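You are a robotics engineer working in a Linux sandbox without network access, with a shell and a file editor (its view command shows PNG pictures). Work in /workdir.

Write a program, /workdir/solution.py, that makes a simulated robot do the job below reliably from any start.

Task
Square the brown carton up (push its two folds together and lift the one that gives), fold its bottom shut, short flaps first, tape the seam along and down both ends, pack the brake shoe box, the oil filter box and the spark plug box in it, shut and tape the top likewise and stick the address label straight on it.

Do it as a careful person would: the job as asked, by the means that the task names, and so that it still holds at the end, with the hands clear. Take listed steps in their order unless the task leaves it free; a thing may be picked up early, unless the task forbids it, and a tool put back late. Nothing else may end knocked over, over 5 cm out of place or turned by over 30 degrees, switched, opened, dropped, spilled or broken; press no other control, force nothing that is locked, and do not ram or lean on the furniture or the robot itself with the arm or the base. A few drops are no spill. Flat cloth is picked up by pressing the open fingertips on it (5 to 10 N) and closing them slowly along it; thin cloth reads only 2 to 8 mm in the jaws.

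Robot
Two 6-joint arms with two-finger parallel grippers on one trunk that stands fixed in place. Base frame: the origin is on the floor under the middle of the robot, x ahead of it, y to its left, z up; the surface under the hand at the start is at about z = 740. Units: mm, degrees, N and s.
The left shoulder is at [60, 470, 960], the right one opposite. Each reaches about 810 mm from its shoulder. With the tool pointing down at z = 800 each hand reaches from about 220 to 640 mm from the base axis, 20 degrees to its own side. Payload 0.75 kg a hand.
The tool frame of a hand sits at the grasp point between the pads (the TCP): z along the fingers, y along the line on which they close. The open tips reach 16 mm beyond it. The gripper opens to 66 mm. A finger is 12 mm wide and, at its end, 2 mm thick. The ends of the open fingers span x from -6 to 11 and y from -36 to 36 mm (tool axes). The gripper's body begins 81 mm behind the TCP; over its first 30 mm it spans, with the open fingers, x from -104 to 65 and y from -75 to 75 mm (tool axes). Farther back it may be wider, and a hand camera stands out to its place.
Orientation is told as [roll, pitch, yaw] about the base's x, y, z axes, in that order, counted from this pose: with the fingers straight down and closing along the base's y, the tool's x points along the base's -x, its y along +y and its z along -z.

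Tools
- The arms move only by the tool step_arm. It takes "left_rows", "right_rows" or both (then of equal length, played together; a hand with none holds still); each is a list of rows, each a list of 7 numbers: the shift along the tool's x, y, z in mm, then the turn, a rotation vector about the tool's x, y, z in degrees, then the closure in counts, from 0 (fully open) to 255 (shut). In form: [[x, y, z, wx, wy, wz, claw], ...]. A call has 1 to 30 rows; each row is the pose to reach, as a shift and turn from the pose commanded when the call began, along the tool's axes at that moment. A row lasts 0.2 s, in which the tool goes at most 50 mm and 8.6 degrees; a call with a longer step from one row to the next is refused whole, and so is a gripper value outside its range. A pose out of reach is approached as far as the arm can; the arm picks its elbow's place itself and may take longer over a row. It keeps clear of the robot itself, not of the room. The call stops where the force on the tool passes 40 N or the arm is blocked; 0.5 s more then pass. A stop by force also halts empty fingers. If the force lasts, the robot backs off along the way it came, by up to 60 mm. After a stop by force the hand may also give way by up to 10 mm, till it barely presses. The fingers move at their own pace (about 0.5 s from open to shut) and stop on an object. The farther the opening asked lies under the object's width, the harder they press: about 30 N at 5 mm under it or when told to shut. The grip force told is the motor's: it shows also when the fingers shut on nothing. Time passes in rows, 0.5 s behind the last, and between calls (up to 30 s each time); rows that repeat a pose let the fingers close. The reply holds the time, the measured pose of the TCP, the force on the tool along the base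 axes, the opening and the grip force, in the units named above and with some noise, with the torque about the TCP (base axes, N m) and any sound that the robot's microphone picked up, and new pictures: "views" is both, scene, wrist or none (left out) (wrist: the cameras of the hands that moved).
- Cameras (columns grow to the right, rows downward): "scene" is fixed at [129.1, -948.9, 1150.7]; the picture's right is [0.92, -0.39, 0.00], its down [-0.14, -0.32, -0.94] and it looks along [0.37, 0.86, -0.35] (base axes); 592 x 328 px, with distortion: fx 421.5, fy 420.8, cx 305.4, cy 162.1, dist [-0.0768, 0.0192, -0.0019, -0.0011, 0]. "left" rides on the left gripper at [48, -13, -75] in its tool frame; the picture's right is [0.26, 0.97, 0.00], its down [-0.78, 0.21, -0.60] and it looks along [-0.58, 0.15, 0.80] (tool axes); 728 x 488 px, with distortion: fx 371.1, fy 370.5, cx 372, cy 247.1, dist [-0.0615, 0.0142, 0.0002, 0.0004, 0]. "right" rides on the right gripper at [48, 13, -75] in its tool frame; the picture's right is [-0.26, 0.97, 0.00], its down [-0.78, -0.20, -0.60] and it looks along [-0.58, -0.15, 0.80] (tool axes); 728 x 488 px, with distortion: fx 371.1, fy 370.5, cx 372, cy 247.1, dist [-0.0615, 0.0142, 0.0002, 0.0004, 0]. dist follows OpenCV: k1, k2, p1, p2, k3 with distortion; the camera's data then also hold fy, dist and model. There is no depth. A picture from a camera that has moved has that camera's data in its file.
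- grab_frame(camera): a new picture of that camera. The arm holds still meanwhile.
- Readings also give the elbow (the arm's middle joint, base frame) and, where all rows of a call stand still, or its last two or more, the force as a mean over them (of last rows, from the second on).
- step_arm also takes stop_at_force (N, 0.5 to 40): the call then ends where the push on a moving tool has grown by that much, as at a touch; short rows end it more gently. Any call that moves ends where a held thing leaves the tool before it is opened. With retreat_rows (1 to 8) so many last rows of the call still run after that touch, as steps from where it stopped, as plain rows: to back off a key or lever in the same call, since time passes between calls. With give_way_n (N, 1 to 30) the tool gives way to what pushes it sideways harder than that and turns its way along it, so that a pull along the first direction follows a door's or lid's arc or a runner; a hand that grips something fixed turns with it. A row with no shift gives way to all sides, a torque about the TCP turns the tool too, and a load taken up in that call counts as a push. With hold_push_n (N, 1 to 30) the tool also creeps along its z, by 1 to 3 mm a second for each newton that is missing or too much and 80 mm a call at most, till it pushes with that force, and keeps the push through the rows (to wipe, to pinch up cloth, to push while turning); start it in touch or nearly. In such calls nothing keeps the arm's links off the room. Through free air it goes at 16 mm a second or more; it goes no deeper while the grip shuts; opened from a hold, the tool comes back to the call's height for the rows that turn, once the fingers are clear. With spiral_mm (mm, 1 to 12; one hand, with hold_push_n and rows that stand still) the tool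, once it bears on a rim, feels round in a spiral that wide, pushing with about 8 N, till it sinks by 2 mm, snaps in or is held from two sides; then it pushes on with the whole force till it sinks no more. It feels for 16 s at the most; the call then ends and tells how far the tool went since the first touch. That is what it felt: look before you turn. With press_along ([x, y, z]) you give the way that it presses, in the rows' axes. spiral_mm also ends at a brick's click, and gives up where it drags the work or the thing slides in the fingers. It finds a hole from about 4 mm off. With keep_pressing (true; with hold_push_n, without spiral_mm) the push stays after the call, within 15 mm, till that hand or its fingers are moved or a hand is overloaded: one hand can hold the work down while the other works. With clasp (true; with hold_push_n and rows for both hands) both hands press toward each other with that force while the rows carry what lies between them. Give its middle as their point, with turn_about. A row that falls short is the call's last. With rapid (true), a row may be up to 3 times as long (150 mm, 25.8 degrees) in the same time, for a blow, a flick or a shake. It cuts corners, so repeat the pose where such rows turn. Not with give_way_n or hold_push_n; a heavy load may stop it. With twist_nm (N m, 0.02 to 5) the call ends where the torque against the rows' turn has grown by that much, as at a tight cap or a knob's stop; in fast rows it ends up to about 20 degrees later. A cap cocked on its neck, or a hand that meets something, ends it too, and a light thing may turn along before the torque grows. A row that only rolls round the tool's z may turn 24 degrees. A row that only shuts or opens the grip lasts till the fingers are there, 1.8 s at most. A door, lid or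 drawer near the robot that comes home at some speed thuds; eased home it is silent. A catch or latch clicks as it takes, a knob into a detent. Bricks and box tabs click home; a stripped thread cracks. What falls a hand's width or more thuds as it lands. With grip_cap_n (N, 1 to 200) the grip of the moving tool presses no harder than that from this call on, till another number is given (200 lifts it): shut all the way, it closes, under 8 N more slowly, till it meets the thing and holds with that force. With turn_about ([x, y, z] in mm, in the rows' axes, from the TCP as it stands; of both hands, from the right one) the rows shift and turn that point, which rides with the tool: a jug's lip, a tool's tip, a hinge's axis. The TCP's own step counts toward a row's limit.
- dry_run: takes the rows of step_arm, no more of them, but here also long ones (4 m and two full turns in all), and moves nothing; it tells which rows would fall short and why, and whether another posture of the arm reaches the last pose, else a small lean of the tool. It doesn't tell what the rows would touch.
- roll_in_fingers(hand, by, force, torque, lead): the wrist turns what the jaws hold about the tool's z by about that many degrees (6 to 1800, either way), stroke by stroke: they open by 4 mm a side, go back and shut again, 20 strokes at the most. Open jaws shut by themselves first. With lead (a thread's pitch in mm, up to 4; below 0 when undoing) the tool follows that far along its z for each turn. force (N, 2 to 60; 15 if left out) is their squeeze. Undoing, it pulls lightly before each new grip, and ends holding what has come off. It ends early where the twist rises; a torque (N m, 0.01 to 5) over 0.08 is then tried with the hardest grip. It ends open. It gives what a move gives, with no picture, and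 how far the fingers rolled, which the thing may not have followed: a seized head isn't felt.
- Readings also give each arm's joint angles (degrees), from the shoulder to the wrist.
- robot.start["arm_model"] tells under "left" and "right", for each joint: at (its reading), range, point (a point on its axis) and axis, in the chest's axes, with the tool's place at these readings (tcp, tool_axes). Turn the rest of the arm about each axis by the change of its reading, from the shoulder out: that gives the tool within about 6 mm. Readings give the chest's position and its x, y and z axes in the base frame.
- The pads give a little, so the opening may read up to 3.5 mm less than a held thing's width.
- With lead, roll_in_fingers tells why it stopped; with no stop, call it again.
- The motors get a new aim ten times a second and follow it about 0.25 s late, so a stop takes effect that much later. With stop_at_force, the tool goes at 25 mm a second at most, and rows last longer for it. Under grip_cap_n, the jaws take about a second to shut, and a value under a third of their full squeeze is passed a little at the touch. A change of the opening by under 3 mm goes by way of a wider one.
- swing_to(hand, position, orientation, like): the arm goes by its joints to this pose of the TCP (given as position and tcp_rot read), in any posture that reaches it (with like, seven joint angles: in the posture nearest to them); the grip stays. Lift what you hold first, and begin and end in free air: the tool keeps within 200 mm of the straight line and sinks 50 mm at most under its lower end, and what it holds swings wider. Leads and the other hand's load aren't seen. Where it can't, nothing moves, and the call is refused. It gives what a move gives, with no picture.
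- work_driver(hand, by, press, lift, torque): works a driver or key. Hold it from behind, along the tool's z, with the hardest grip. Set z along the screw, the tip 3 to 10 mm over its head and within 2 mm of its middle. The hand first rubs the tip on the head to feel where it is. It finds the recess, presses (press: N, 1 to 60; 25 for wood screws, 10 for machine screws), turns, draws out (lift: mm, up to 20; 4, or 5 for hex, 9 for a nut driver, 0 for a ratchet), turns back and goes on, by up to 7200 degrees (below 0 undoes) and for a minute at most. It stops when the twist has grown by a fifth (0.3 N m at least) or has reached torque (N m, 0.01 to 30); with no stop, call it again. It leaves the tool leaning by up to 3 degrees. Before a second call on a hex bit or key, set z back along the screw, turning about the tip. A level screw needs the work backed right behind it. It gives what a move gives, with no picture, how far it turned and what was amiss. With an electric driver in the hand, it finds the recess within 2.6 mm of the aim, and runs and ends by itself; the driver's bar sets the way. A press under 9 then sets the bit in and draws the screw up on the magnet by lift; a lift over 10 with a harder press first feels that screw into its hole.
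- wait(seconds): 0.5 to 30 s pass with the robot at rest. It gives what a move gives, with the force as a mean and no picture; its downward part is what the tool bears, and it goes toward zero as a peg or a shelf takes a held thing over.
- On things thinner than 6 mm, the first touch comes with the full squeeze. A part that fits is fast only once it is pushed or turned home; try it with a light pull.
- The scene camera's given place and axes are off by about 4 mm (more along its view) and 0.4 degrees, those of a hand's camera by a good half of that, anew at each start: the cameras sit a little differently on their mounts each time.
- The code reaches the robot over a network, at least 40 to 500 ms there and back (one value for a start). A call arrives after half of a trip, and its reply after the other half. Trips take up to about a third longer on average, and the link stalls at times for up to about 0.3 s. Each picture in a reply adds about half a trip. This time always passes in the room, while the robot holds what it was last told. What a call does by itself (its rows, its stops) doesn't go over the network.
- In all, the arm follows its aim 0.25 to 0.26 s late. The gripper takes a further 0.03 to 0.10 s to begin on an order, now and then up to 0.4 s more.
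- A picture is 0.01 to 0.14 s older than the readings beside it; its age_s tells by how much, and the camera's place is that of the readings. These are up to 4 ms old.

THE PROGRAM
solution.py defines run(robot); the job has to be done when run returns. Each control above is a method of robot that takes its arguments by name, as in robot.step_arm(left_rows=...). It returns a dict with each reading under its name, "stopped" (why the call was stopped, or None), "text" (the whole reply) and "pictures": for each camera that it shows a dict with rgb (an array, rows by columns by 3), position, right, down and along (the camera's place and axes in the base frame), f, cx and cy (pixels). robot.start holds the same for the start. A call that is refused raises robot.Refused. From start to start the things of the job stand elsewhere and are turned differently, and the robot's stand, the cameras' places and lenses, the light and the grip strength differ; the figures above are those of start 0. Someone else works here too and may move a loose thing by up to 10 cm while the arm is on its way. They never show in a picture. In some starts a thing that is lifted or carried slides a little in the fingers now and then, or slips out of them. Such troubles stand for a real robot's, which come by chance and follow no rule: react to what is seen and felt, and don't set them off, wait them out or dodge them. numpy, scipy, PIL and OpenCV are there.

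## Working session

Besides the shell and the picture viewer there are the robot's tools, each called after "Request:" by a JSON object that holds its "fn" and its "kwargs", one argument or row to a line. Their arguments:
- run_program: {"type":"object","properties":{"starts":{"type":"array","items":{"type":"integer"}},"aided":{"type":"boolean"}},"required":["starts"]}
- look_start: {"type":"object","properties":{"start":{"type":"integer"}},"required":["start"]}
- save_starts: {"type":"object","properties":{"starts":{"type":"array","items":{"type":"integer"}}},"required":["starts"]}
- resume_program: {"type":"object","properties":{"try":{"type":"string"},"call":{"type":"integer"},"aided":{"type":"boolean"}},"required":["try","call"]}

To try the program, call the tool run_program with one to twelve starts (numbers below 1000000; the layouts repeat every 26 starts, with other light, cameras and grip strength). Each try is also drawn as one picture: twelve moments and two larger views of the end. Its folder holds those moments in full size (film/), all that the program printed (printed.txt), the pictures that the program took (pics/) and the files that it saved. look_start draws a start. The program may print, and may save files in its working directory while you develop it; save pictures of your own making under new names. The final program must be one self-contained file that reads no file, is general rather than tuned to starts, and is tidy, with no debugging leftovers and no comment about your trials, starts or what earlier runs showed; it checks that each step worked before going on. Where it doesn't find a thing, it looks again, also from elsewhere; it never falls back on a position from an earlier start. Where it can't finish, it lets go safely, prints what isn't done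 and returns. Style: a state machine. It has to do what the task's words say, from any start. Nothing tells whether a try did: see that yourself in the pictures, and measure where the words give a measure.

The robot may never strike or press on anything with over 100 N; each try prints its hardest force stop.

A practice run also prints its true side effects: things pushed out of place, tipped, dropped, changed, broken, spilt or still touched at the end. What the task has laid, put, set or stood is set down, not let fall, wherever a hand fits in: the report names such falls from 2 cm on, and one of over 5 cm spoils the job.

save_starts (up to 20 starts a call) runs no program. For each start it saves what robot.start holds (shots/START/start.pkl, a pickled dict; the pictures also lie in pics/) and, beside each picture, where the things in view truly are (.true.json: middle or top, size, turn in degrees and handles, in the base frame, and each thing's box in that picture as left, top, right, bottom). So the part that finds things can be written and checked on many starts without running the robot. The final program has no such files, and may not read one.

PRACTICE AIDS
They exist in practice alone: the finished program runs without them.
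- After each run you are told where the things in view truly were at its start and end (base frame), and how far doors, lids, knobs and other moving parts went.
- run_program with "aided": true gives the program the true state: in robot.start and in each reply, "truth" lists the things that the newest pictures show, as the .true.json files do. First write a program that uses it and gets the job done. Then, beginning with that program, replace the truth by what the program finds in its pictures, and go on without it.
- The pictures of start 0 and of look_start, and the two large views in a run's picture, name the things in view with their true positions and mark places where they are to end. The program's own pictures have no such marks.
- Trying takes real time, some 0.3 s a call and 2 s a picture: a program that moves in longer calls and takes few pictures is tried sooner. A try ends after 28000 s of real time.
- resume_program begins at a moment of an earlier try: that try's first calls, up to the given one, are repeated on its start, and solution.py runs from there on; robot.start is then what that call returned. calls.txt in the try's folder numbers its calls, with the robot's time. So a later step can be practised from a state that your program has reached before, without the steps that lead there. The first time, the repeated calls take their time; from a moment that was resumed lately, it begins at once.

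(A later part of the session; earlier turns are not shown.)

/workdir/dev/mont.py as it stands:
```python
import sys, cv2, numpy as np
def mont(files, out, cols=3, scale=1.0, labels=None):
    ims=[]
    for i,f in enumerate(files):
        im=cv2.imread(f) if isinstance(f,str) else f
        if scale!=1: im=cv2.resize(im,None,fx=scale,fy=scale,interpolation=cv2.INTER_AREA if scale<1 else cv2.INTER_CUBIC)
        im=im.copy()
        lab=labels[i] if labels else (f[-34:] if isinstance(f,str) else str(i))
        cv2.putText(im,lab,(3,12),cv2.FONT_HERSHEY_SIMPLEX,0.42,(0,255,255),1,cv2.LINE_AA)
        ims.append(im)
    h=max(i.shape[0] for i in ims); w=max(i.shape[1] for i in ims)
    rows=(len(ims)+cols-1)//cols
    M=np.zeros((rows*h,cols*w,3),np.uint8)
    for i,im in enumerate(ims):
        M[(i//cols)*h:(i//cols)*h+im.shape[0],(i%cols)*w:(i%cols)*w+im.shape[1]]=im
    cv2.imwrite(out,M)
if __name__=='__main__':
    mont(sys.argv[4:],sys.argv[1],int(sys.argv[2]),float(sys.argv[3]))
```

View /workdir/view/a.png

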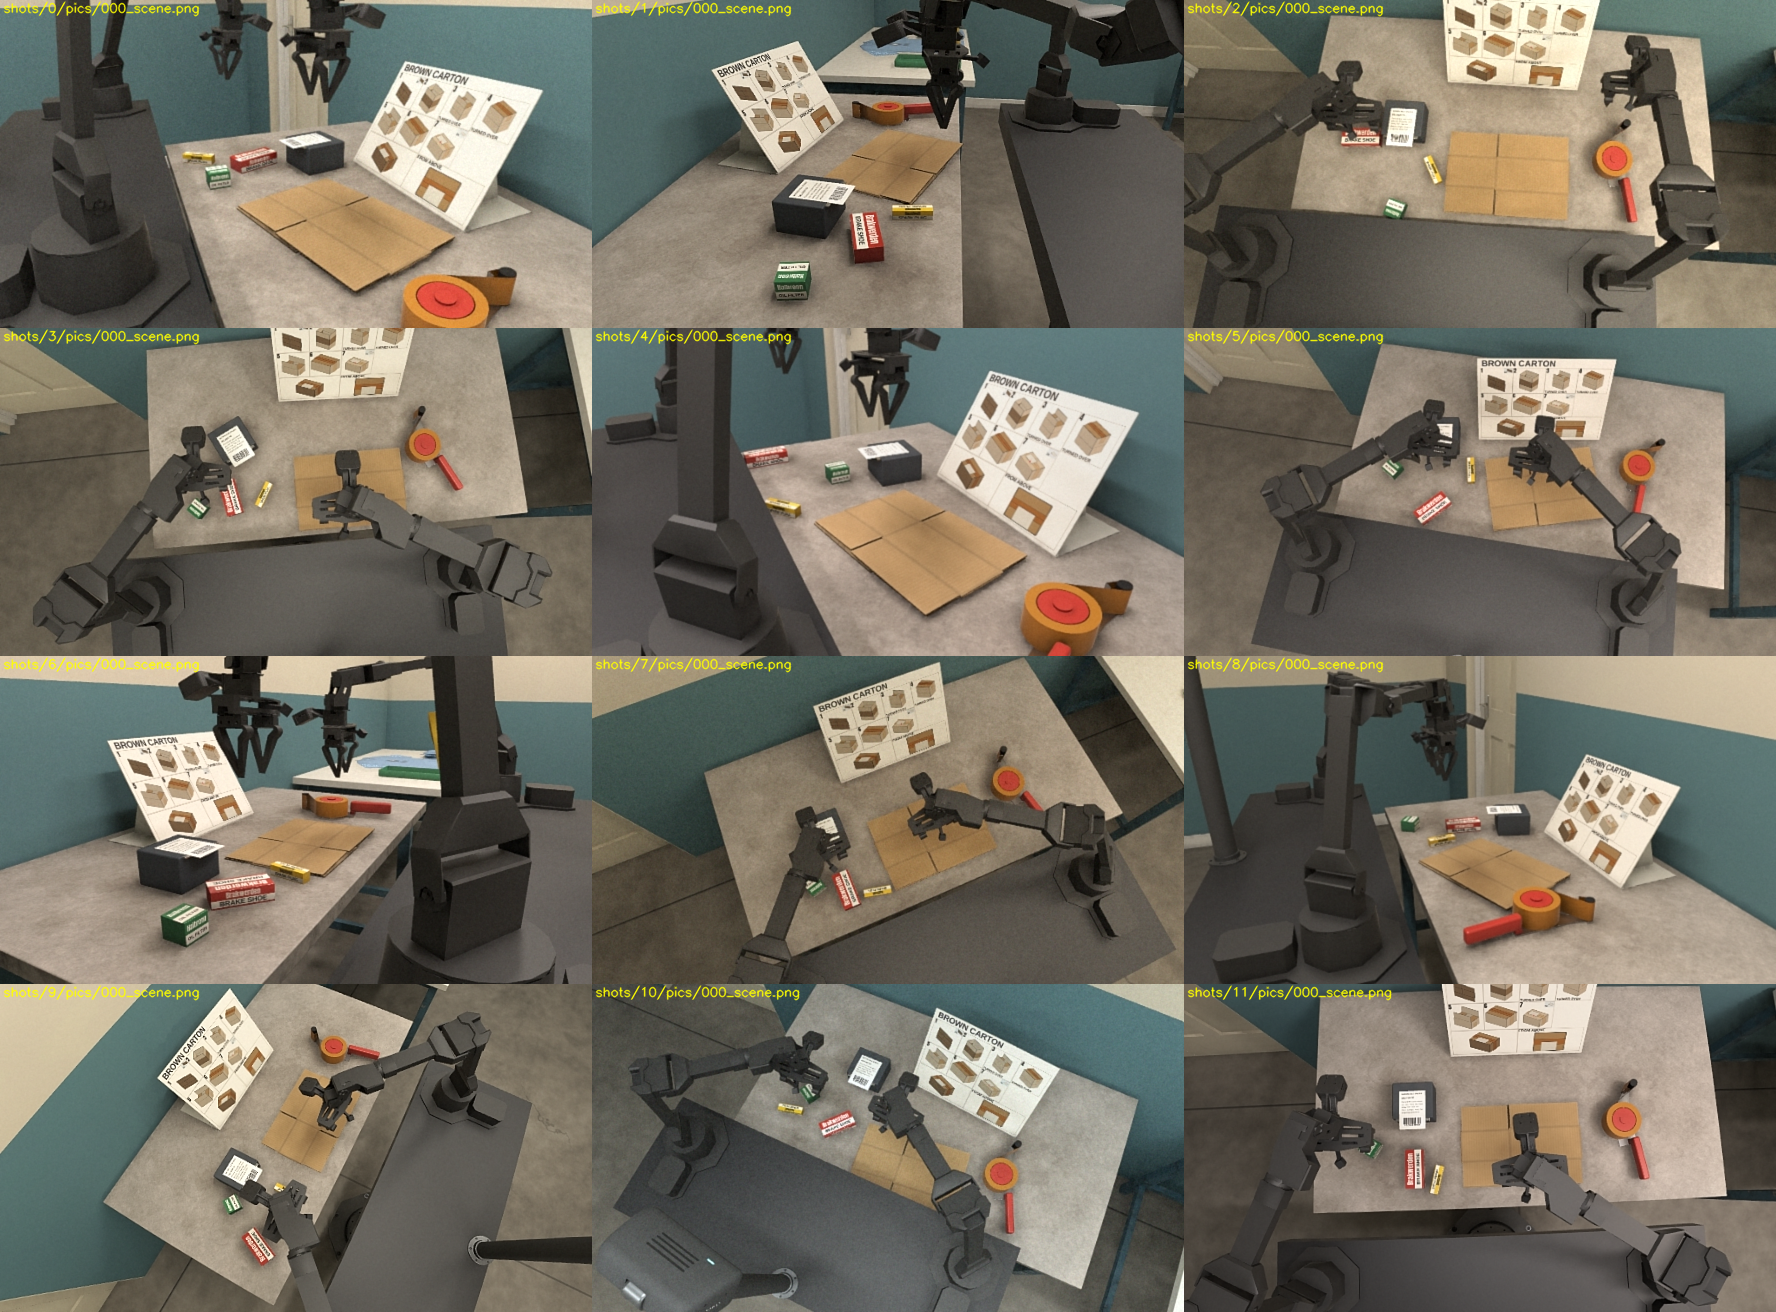

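View /workdir/view/b.png

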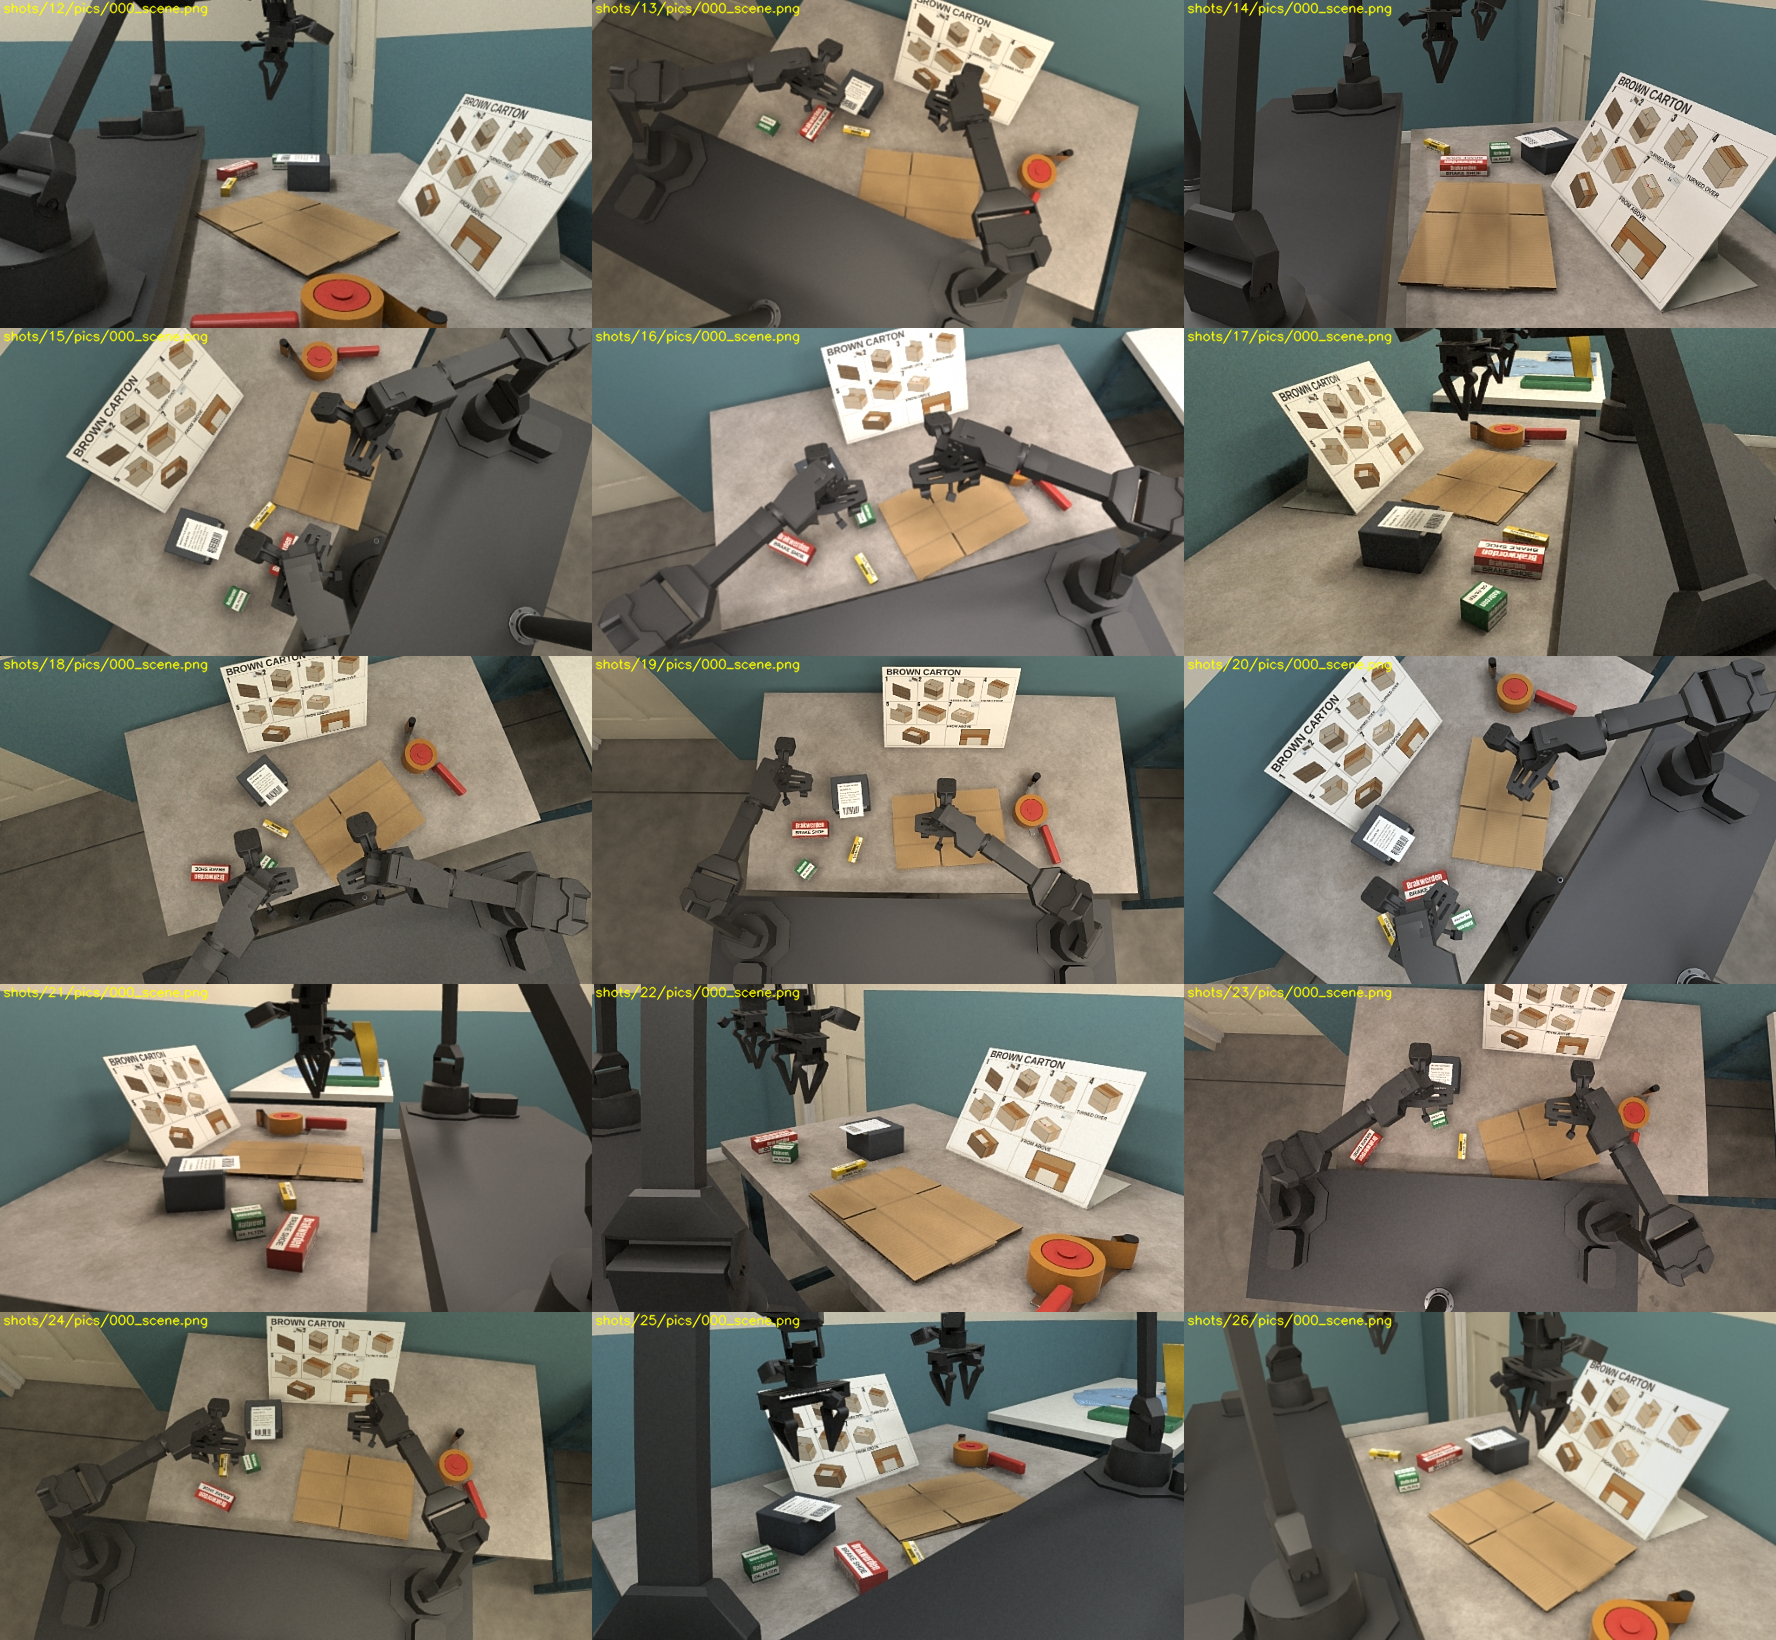

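```bash
cd /workdir; cat > dev/base.py <<'E'
import numpy as np, cv2, math, pickle, json
from scipy.spatial.transform import Rotation as Rot
R0 = np.diag([-1.0, 1.0, -1.0])
def rpy2R(r): return Rot.from_euler('xyz', r, degrees=True).as_matrix() @ R0
def R2rpy(R): return Rot.from_matrix(R @ R0.T).as_euler('xyz', degrees=True)
def unit(v):
    v=np.asarray(v,float); return v/np.linalg.norm(v)
def frame(z, y):
    z=unit(z); y=np.asarray(y,float); y=unit(y-z*(y@z)); return np.column_stack([np.cross(y,z),y,z])
def rot(axis,deg): return Rot.from_rotvec(unit(axis)*np.radians(deg)).as_matrix()
E
cat > solution.py <<'E'
import numpy as np, cv2, math, pickle, json
from scipy.spatial.transform import Rotation as Rot
R0 = np.diag([-1.0, 1.0, -1.0])
def rpy2R(r): return Rot.from_euler('xyz', r, degrees=True).as_matrix() @ R0
def R2rpy(R): return Rot.from_matrix(R @ R0.T).as_euler('xyz', degrees=True)
def unit(v):
    v=np.asarray(v,float); return v/np.linalg.norm(v)
def frame(z, y):
    z=unit(z); y=np.asarray(y,float); y=unit(y-z*(y@z)); return np.column_stack([np.cross(y,z),y,z])
def rot(axis,deg): return Rot.from_rotvec(unit(axis)*np.radians(deg)).as_matrix()
class Bot:
    def __init__(s, robot):
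        s.r=robot; s.last=robot.start
        s.cmd={h:(np.array(s.last[h+'_position'],float), rpy2R(s.last[h+'_tcp_rot'])) for h in ('left','right')}
        s.g={'left':0,'right':0}
    def go(s,h,p,R,g=None,v=40,**kw):
        p=np.asarray(p,float)
        if g is not None: s.g[h]=g
        while True:
            p0,Rc=s.cmd[h]
            d=Rc.T@(p-p0); w=Rot.from_matrix(Rc.T@R).as_rotvec(degrees=True)
            n=max(1,int(np.ceil(max(np.linalg.norm(d)/v,np.linalg.norm(w)/8))))
            m=min(n,30)
            rows=[[*map(float,d*(i+1)/n),*map(float,w*(i+1)/n),s.g[h]] for i in range(m)]
            s.last=s.r.step_arm(**{h+'_rows':rows},**(kw if m==n else {}))
            s.cmd[h]=(p0+Rc@d*m/n, Rc@Rot.from_rotvec(w*m/n,degrees=True).as_matrix())
            if m==n: break
        print(h,'cmd',p.round(1),R2rpy(R).round(1),'got',s.last[h+'_position'],s.last[h+'_tcp_rot'],s.last[h+'_force'],s.last[h+'_joint angles'],s.last['stopped'])
        return s.last
def run(robot):
    b=Bot(robot)
    print([ (t['name']) for t in robot.start['truth']] if isinstance(robot.start['truth'],list) else robot.start['truth'])
    print(robot.dry_run(right_rows=[[0,0,-50,0,0,0,0]]))
    # leaflet
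    r=b.go('right',[520,-200,1000],rpy2R([0,-15,0]),views='wrist')
    print(r['text'])
    print(r['truth'])
    b.go('right',[620,-130,960],rpy2R([0,-20,0]),views='wrist')
    b.go('right',[620,-260,960],rpy2R([0,-20,0]),views='wrist')
    b.go('right',[590,-130,870],rpy2R([0,-20,0]),views='wrist')
    b.go('right',[590,-260,870],rpy2R([0,-20,0]),views='wrist')
    b.go('right',[420,-520,950],rpy2R([0,30,0]),views='wrist')
    b.go('right',[470,-520,860],rpy2R([0,30,0]),views='wrist')
    b.go('right',[360,-520,860],rpy2R([0,30,0]),views='wrist')
    b.go('right',[400,-420,830],rpy2R([0,0,-90]),views='wrist')
    b.go('right',[460,-430,790],rpy2R([0,0,-90]),views='wrist')
    b.go('right',[460,-430,900],rpy2R([0,0,-90]),views='wrist')
    b.go('right',[400,-640,900],rpy2R([0,0,90]),views='wrist')
    b.go('right',[440,-620,790],rpy2R([0,0,90]),views='wrist')
    b.go('right',[440,-620,950],rpy2R([0,0,0]),views='wrist')
    b.go('left',[400,120,900],rpy2R([0,10,0]),views='wrist')
    b.go('left',[330,130,830],rpy2R([0,-20,0]),views='wrist')
    b.go('left',[440,260,850],rpy2R([0,-10,-90]),views='wrist')
    b.go('left',[440,100,950],rpy2R([0,0,-90]),views='wrist')
    b.go('right',[340,-200,950],rpy2R([0,30,0]),views='wrist')
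    b.go('right',[340,-380,790],rpy2R([0,-20,90]),views='wrist')
E
```

```text
(no output)
```

Request:
{"fn": "run_program", "kwargs": {
  "starts": [2],
  "aided": true
}}

```text
start 2: the program ran to its end; ended at 54 s after 21 calls; force stops 0; side effects: none; picture: runs/003_start2/film.png
truly, at the start (base frame, mm): brown carton middle [340.0, -125.0, 742.0], turned -90.0 degrees; brake shoe box middle [421.0, 254.0, 757.0], turned -86.0 degrees; brown carton inside top [295.0, -125.0, 818.0], turned -90.0 degrees; oil filter box middle [210.0, 121.0, 760.0], turned 74.0 degrees; spark plug box middle [336.0, 25.0, 752.0], turned -151.0 degrees; address label middle [445.0, 120.0, 815.0], turned -90.0 degrees; label feeder middle [471.0, 120.0, 777.0], turned -90.0 degrees; red tape gun middle [364.0, -526.0, 769.0], turned 10.0 degrees; brown carton back top flap middle [429.0, -275.0, 751.0], turned to 0.0 degrees (shut 90.0, open 0.0); brown carton back wall middle [340.0, -275.0, 751.0], turned to 178.0 degrees (shut 90.0, open 0.0); brown carton left top flap middle [425.0, -90.0, 748.0], turned to 0.0 degrees (shut 90.0, open 0.0); brown carton left wall middle [340.0, -90.0, 748.0], turned to 2.0 degrees (shut 90.0, open 0.0); brown carton left bottom flap middle [255.0, -90.0, 748.0], turned to 0.0 degrees (shut 90.0, open 0.0); leaflet middle [729.0, -200.0, 873.0], turned -90.0 degrees; brown carton front top flap middle [429.0, -125.0, 742.0], turned to 0.0 degrees (shut 90.0, open 0.0); brown carton back bottom flap middle [251.0, -275.0, 751.0], turned to 0.0 degrees (shut 90.0, open 0.0)
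truly, at the end (base frame, mm): brown carton middle [340.0, -125.0, 742.0], turned -90.0 degrees; brake shoe box middle [421.0, 254.0, 757.0], turned -86.0 degrees; brown carton inside top [295.0, -125.0, 818.0], turned -90.0 degrees; oil filter box middle [210.0, 121.0, 760.0], turned 74.0 degrees; spark plug box middle [336.0, 25.0, 752.0], turned -151.0 degrees; address label middle [445.0, 120.0, 815.0], turned -90.0 degrees; brown carton right wall middle [340.0, -310.0, 744.0], turned to 2.0 degrees (shut 90.0, open 0.0); brown carton right bottom flap middle [255.0, -310.0, 744.0], turned to -0.0 degrees (shut 90.0, open 0.0); brown carton back wall middle [340.0, -275.0, 751.0], turned to 178.0 degrees (shut 90.0, open 0.0); brown carton back bottom flap middle [251.0, -275.0, 751.0], turned to 0.0 degrees (shut 90.0, open 0.0); red tape gun middle [364.0, -526.0, 769.0], turned 10.0 degrees; brown carton right top flap middle [425.0, -310.0, 744.0], turned to -0.0 degrees (shut 90.0, open 0.0); brown carton back top flap middle [429.0, -275.0, 751.0], turned to 0.0 degrees (shut 90.0, open 0.0); label feeder middle [471.0, 120.0, 777.0], turned -90.0 degrees; brown carton left top flap middle [425.0, -90.0, 748.0], turned to 0.0 degrees (shut 90.0, open 0.0); brown carton front bottom flap middle [251.0, -125.0, 742.0], turned to 0.0 degrees (shut 90.0, open 0.0)
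truly, parts that move: brown carton back top flap turns from 90 (shut) to 0 (open) degrees: 0 at the start, 0 to 0 on the way, 0 at the end; brown carton back wall turns from 90 (shut) to 0 (open) degrees: 178 at the start, 178 to 178 on the way, 178 at the end; brown carton left top flap turns from 90 (shut) to 0 (open) degrees: 0 at the start, 0 to 0 on the way, 0 at the end; brown carton left wall turns from 90 (shut) to 0 (open) degrees: 2 at the start, 2 to 2 on the way, 2 at the end; brown carton left bottom flap turns from 90 (shut) to 0 (open) degrees: 0 at the start, 0 to 0 on the way, 0 at the end; brown carton front top flap turns from 90 (shut) to 0 (open) degrees: 0 at the start, 0 to 0 on the way, 0 at the end; brown carton back bottom flap turns from 90 (shut) to 0 (open) degrees: 0 at the start, 0 to 0 on the way, 0 at the end; brown carton front bottom flap turns from 90 (shut) to 0 (open) degrees: 0 at the start, 0 to 0 on the way, 0 at the end
 -13.1, 63.1, 40.6] None
right cmd [ 590. -260.  870.] [  0. -20.   0.] got [565.3, -278.2, 871.9] [-0.9, -18.3, -0.1] [10.1, 5.0, -2.1] [23.8, 32.0, 0.0, 81.9, -10.6, 50.2, 29.7] None
right cmd [ 420. -520.  950.] [ 0. 30.  0.] got [394.9, -534.3, 959.4] [0.4, 31.4, 0.0] [-3.2, 0.6, -2.8] [-8.5, 20.0, 0.0, 87.8, -4.2, 103.4, -8.3] None
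right cmd [ 470. -520.  860.] [ 0. 30.  0.] got [441.7, -538.5, 875.5] [0.4, 31.2, 0.3] [-9.3, 0.7, 0.1] [-8.2, 34.4, 0.0, 80.8, -4.0, 95.8, -7.7] None
right cmd [ 360. -520.  860.] [ 0. 30.  0.] got [337.5, -534.4, 873.2] [0.4, 31.2, 0.2] [7.0, -0.9, -1.9] [-9.8, 17.9, 0.0, 109.7, -4.8, 83.3, -8.0] None
right cmd [ 400. -420.  830.] [  0.   0. -90.] got [375.1, -438.3, 843.8] [-1.2, 0.2, -89.8] [7.4, 0.2, -2.6] [5.6, 8.2, 0.0, 124.9, 0.4, 48.0, 95.0] None
right cmd [ 460. -430.  790.] [  0.   0. -90.] got [430.1, -444.8, 805.1] [-0.9, 0.2, -90.2] [-5.5, 0.8, 1.4] [3.8, 21.1, 0.0, 114.3, 0.4, 45.5, 93.7] None
right cmd [ 460. -430.  900.] [  0.   0. -90.] got [431.0, -444.8, 905.2] [-1.9, 0.2, -90.2] [-0.3, 0.2, -4.1] [3.7, 10.4, 0.0, 107.3, 0.4, 64.2, 93.7] None
right cmd [ 400. -640.  900.] [ 0.  0. 90.] got [373.2, -652.7, 913.6] [0.9, -0.6, 89.7] [-6.3, 4.4, 0.0] [-30.3, 7.6, 0.0, 109.3, 0.0, 64.0, -120.1] None
right cmd [ 440. -620.  790.] [ 0.  0. 90.] got [412.0, -636.4, 807.5] [0.6, -0.4, 90.0] [-2.0, 0.4, 2.4] [-25.3, 23.2, 0.0, 109.9, 0.0, 47.6, -115.4] None
right cmd [ 440. -620.  950.] [0. 0. 0.] got [412.3, -635.1, 954.0] [1.2, 1.8, 0.6] [-0.1, -0.6, -3.8] [-25.2, 10.0, 0.0, 97.8, 0.3, 74.4, -25.9] None
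left cmd [400. 120. 900.] [ 0. 10.  0.] got [397.8, 120.3, 901.0] [0.0, 9.9, -0.2] [-9.0, 7.6, -1.0] [43.2, 34.8, 0.0, 69.5, 6.8, 83.0, 41.7] None
left cmd [330. 130. 830.] [  0. -20.   0.] got [332.0, 130.0, 826.9] [0.4, -19.4, 0.1] [4.8, -7.1, -3.3] [59.0, 23.1, 0.0, 108.0, -25.6, 41.9, 77.3] None
left cmd [440. 260. 850.] [ -0. -10. -90.] got [436.7, 258.7, 851.3] [-0.2, -10.2, -90.0] [-7.2, 3.6, 1.8] [25.0, 22.0, 0.0, 102.0, 11.8, 52.4, -72.0] None
left cmd [440. 100. 950.] [  0.   0. -90.] got [438.7, 101.5, 951.2] [-0.3, 0.0, -90.3] [-9.7, 8.6, -3.2] [44.1, 37.4, 0.0, 54.7, 0.2, 88.1, -46.2] None
right cmd [ 340. -200.  950.] [ 0. 30.  0.] got [314.1, -220.5, 965.2] [-0.6, 30.3, -0.2] [-6.5, -4.7, -0.9] [35.3, 17.8, 0.0, 89.5, 16.7, 98.1, 33.9] None
right cmd [ 340. -380.  790.] [  0. -20.  90.] got [318.3, -396.4, 808.3] [-0.2, -19.7, 90.3] [0.6, -1.1, 3.7] [1.5, 7.3, 0.0, 140.3, 34.2, 36.7, -117.2] None
```

```bash
cd /workdir; ls runs/003_start2 runs/003_start2/pics | head -70; cut -c1-600 runs/003_start2/printed.txt | head -32; cat runs/003_start2/calls.txt | cut -c1-200 | head
```

```text
runs/003_start2:
calls.txt
film
film.png
pics
printed.txt
solution.py

runs/003_start2/pics:
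000_left.json
000_left.png
000_right.json
000_right.png
000_scene.json
000_scene.png
002_right.json
002_right.png
003_right.json
003_right.png
005_right.json
005_right.png
006_right.json
006_right.png
007_right.json
007_right.png
009_right.json
009_right.png
010_right.json
010_right.png
011_right.json
011_right.png
013_right.json
013_right.png
014_right.json
014_right.png
016_right.json
016_right.png
017_right.json
017_right.png
019_right.json
019_right.png
020_right.json
020_right.png
022_left.json
022_left.png
023_left.json
023_left.png
024_left.json
024_left.png
026_left.json
026_left.png
027_right.json
027_right.png
029_right.json
029_right.png
['brown carton', 'brake shoe box', 'brown carton inside', 'oil filter box', 'spark plug box', 'address label', 'label feeder', 'red tape gun', 'brown carton back top flap', 'brown carton back wall', 'brown carton left top flap', 'brown carton left wall', 'brown carton left bottom flap', 'leaflet', 'brown carton front top flap', 'brown carton back bottom flap']
{'stopped': None, 'text': 'every row is in reach', 'every row is in reach': '', 'truth': [{'name': 'brown carton', 'centre': [340.0, -125.0, 742.0], 'size': [220.0, 101.0, 4.0], 'yaw': -90.0, 'tilt': 0, 'foot_top_z': [740.0, 743.0]}, {'name': 'brake shoe box', 'centre': [421.0, 254.0, 757.0], 'size': [116.0, 54.0, 34.0], 'yaw': -86.0, 'tilt': 0, 'foot_top_z': [740.0, 774.0]}, {'name': 'brown carton inside', 'top': [295.0, -125.0, 818.0], 'size': [208.0, 138.0], 'yaw': -90.0}, {'name': 'oil filter box', 'centre': [210.0, 121.0, 760.0], 'size': [50.0, 50.0, 40.0], 'yaw': 74.0, 'tilt': 0, 'foot_t
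right cmd [ 520. -200. 1000.] [  0. -15.   0.] got [517.4, -201.7, 999.0] [-0.5, -14.8, 0.3] [-8.6, -6.7, -3.0] [33.6, 26.7, 0.0, 65.1, -8.7, 76.2, 34.5] None
t: 4.0
left_position: [383.1, 165.7, 973.2]
left_tcp_rot: [0.8, 0.9, -0.1]
left_force: [2.5, -0.9, 0.5]
left_wrist_torque: [0.02, 0.08, -0.06]
left_gripper_width: 66.1
left_grasp_force: 0.1
left_joint angles: [43.3, 18.7, 0.0, 81.2, 0.1, 81.3, 43.1]
left_elbow: [171.1, 365.1, 1225.0]
right_position: [517.4, -201.7, 999.0]
right_tcp_rot: [-0.5, -14.8, 0.3]
right_force: [-8.6, -6.7, -3.0]
right_wrist_torque: [0.03, 0.05, 0.07]
right_gripper_width: 66.1
right_grasp_force: 0.2
right_joint angles: [33.6, 26.7, 0.0, 65.1, -8.7, 76.2, 34.5]
right_elbow: [216.1, -366.0, 1201.0]
right joints allow a turn about the tool's z of: [140.0, -210.0]
chest position: [-0.1, 0.0, 959.9]
chest axes: [[1.0, 0.0, 0.0], [0.0, 1.0, 0.0], [0.0, 0.0, 1.0]]
[{'name': 'brown carton', 'centre': [340.0, -125.0, 742.0], 'size': [220.0, 101.0, 4.0], 'yaw': -90.0, 'tilt': 0, 'foot_top_z': [740.0, 743.0]}, {'name': 'brake shoe box', 'centre': [421.0, 254.0, 757.0], 'size': [116.0, 54.0, 34.0], 'yaw': -86.0, 'tilt': 0, 'foot_top_z': [740.0, 774.0]}, {'name': 'brown carton inside', 'top': [295.0, -125.0, 818.0], 'size': [208.0, 138.0], 'yaw': -90.0}, {'name': 'oil filter box', 'centre': [210.0, 121.0, 760.0], 'size': [50.0, 50.0, 40.0], 'yaw': 74.0, 'tilt': 0, 'foot_top_z': [740.0, 780.0]}, {'name': 'spark plug box', 'centre': [336.0, 25.0, 752.0], 'size'
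right cmd [ 620. -130.  960.] [  0. -20.   0.] got [596.6, -149.8, 966.5] [-0.6, -18.5, -0.1] [-4.7, -4.9, 0.5] [34.3, 57.9, 0.0, 15.2, -10.8, 91.8, 32.6] None
right cmd [ 620. -260.  960.] [  0. -20.   0.] got [597.2, -277.6, 959.6] [-0.9, -18.2, -0.1] [12.5, 5.2, 0.3] [22.4, 33.5, 0.0, 61.9, -8.3, 68.4, 24.6] None
right cmd [ 590. -130.  870.] [  0. -20.   0.] got [561.8, -148.1, 878.8] [-0.9, -18.8, 0.6] [-10.5, -8.2, 0.0] [36.6, 44.2, 0.0, 58.4, -13.1, 63.1, 40.6] None
right cmd [ 590. -260.  870.] [  0. -20.   0.] got [565.3, -278.2, 871.9] [-0.9, -18.3, -0.1] [10.1, 5.0, -2.1] [23.8, 32.0, 0.0, 81.9, -10.6, 50.2, 29.7] None
right cmd [ 420. -520.  950.] [ 0. 30.  0.] got [394.9, -534.3, 959.4] [0.4, 31.4, 0.0] [-3.2, 0.6, -2.8] [-8.5, 20.0, 0.0, 87.8, -4.2, 103.4, -8.3] None
right cmd [ 470. -520.  860.] [ 0. 30.  0.] got [441.7, -538.5, 875.5] [0.4, 31.2, 0.3] [-9.3, 0.7, 0.1] [-8.2, 34.4, 0.0, 80.8, -4.0, 95.8, -7.7] None
right cmd [ 360. -520.  860.] [ 0. 30.  0.] got [337.5, -534.4, 873.2] [0.4, 31.2, 0.2] [7.0, -0.9, -1.9] [-9.8, 17.9, 0.0, 109.7, -4.8, 83.3, -8.0] None
right cmd [ 400. -420.  830.] [  0.   0. -90.] got [375.1, -438.3, 843.8] [-1.2, 0.2, -89.8] [7.4, 0.2, -2.6] [5.6, 8.2, 0.0, 124.9, 0.4, 48.0, 95.0] None
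1 1.6 s dry_run
2 4.0 s step_arm
3 6.5 s step_arm
4 9.0 s step_arm
5 11.2 s step_arm
6 13.1 s step_arm
7 16.1 s step_arm
8 17.9 s step_arm
9 19.6 s step_arm
10 23.1 s step_arm
```

```bash
cd /workdir; P=runs/003_start2/pics; python3 dev/mont.py view/a.png 2 1.3 $P/003_right.png $P/005_right.png $P/006_right.png $P/007_right.png;  python3 dev/mont.py view/b.png 3 0.9 $P/009_right.png $P/010_right.png $P/011_right.png $P/013_right.png $P/014_right.png $P/016_right.png $P/017_right.png $P/019_right.png $P/020_right.png; python3 dev/mont.py view/c.png 3 0.9 $P/02[2-6]_left.png $P/027_right.png $P/029_right.png
```

```text
(no output)
```

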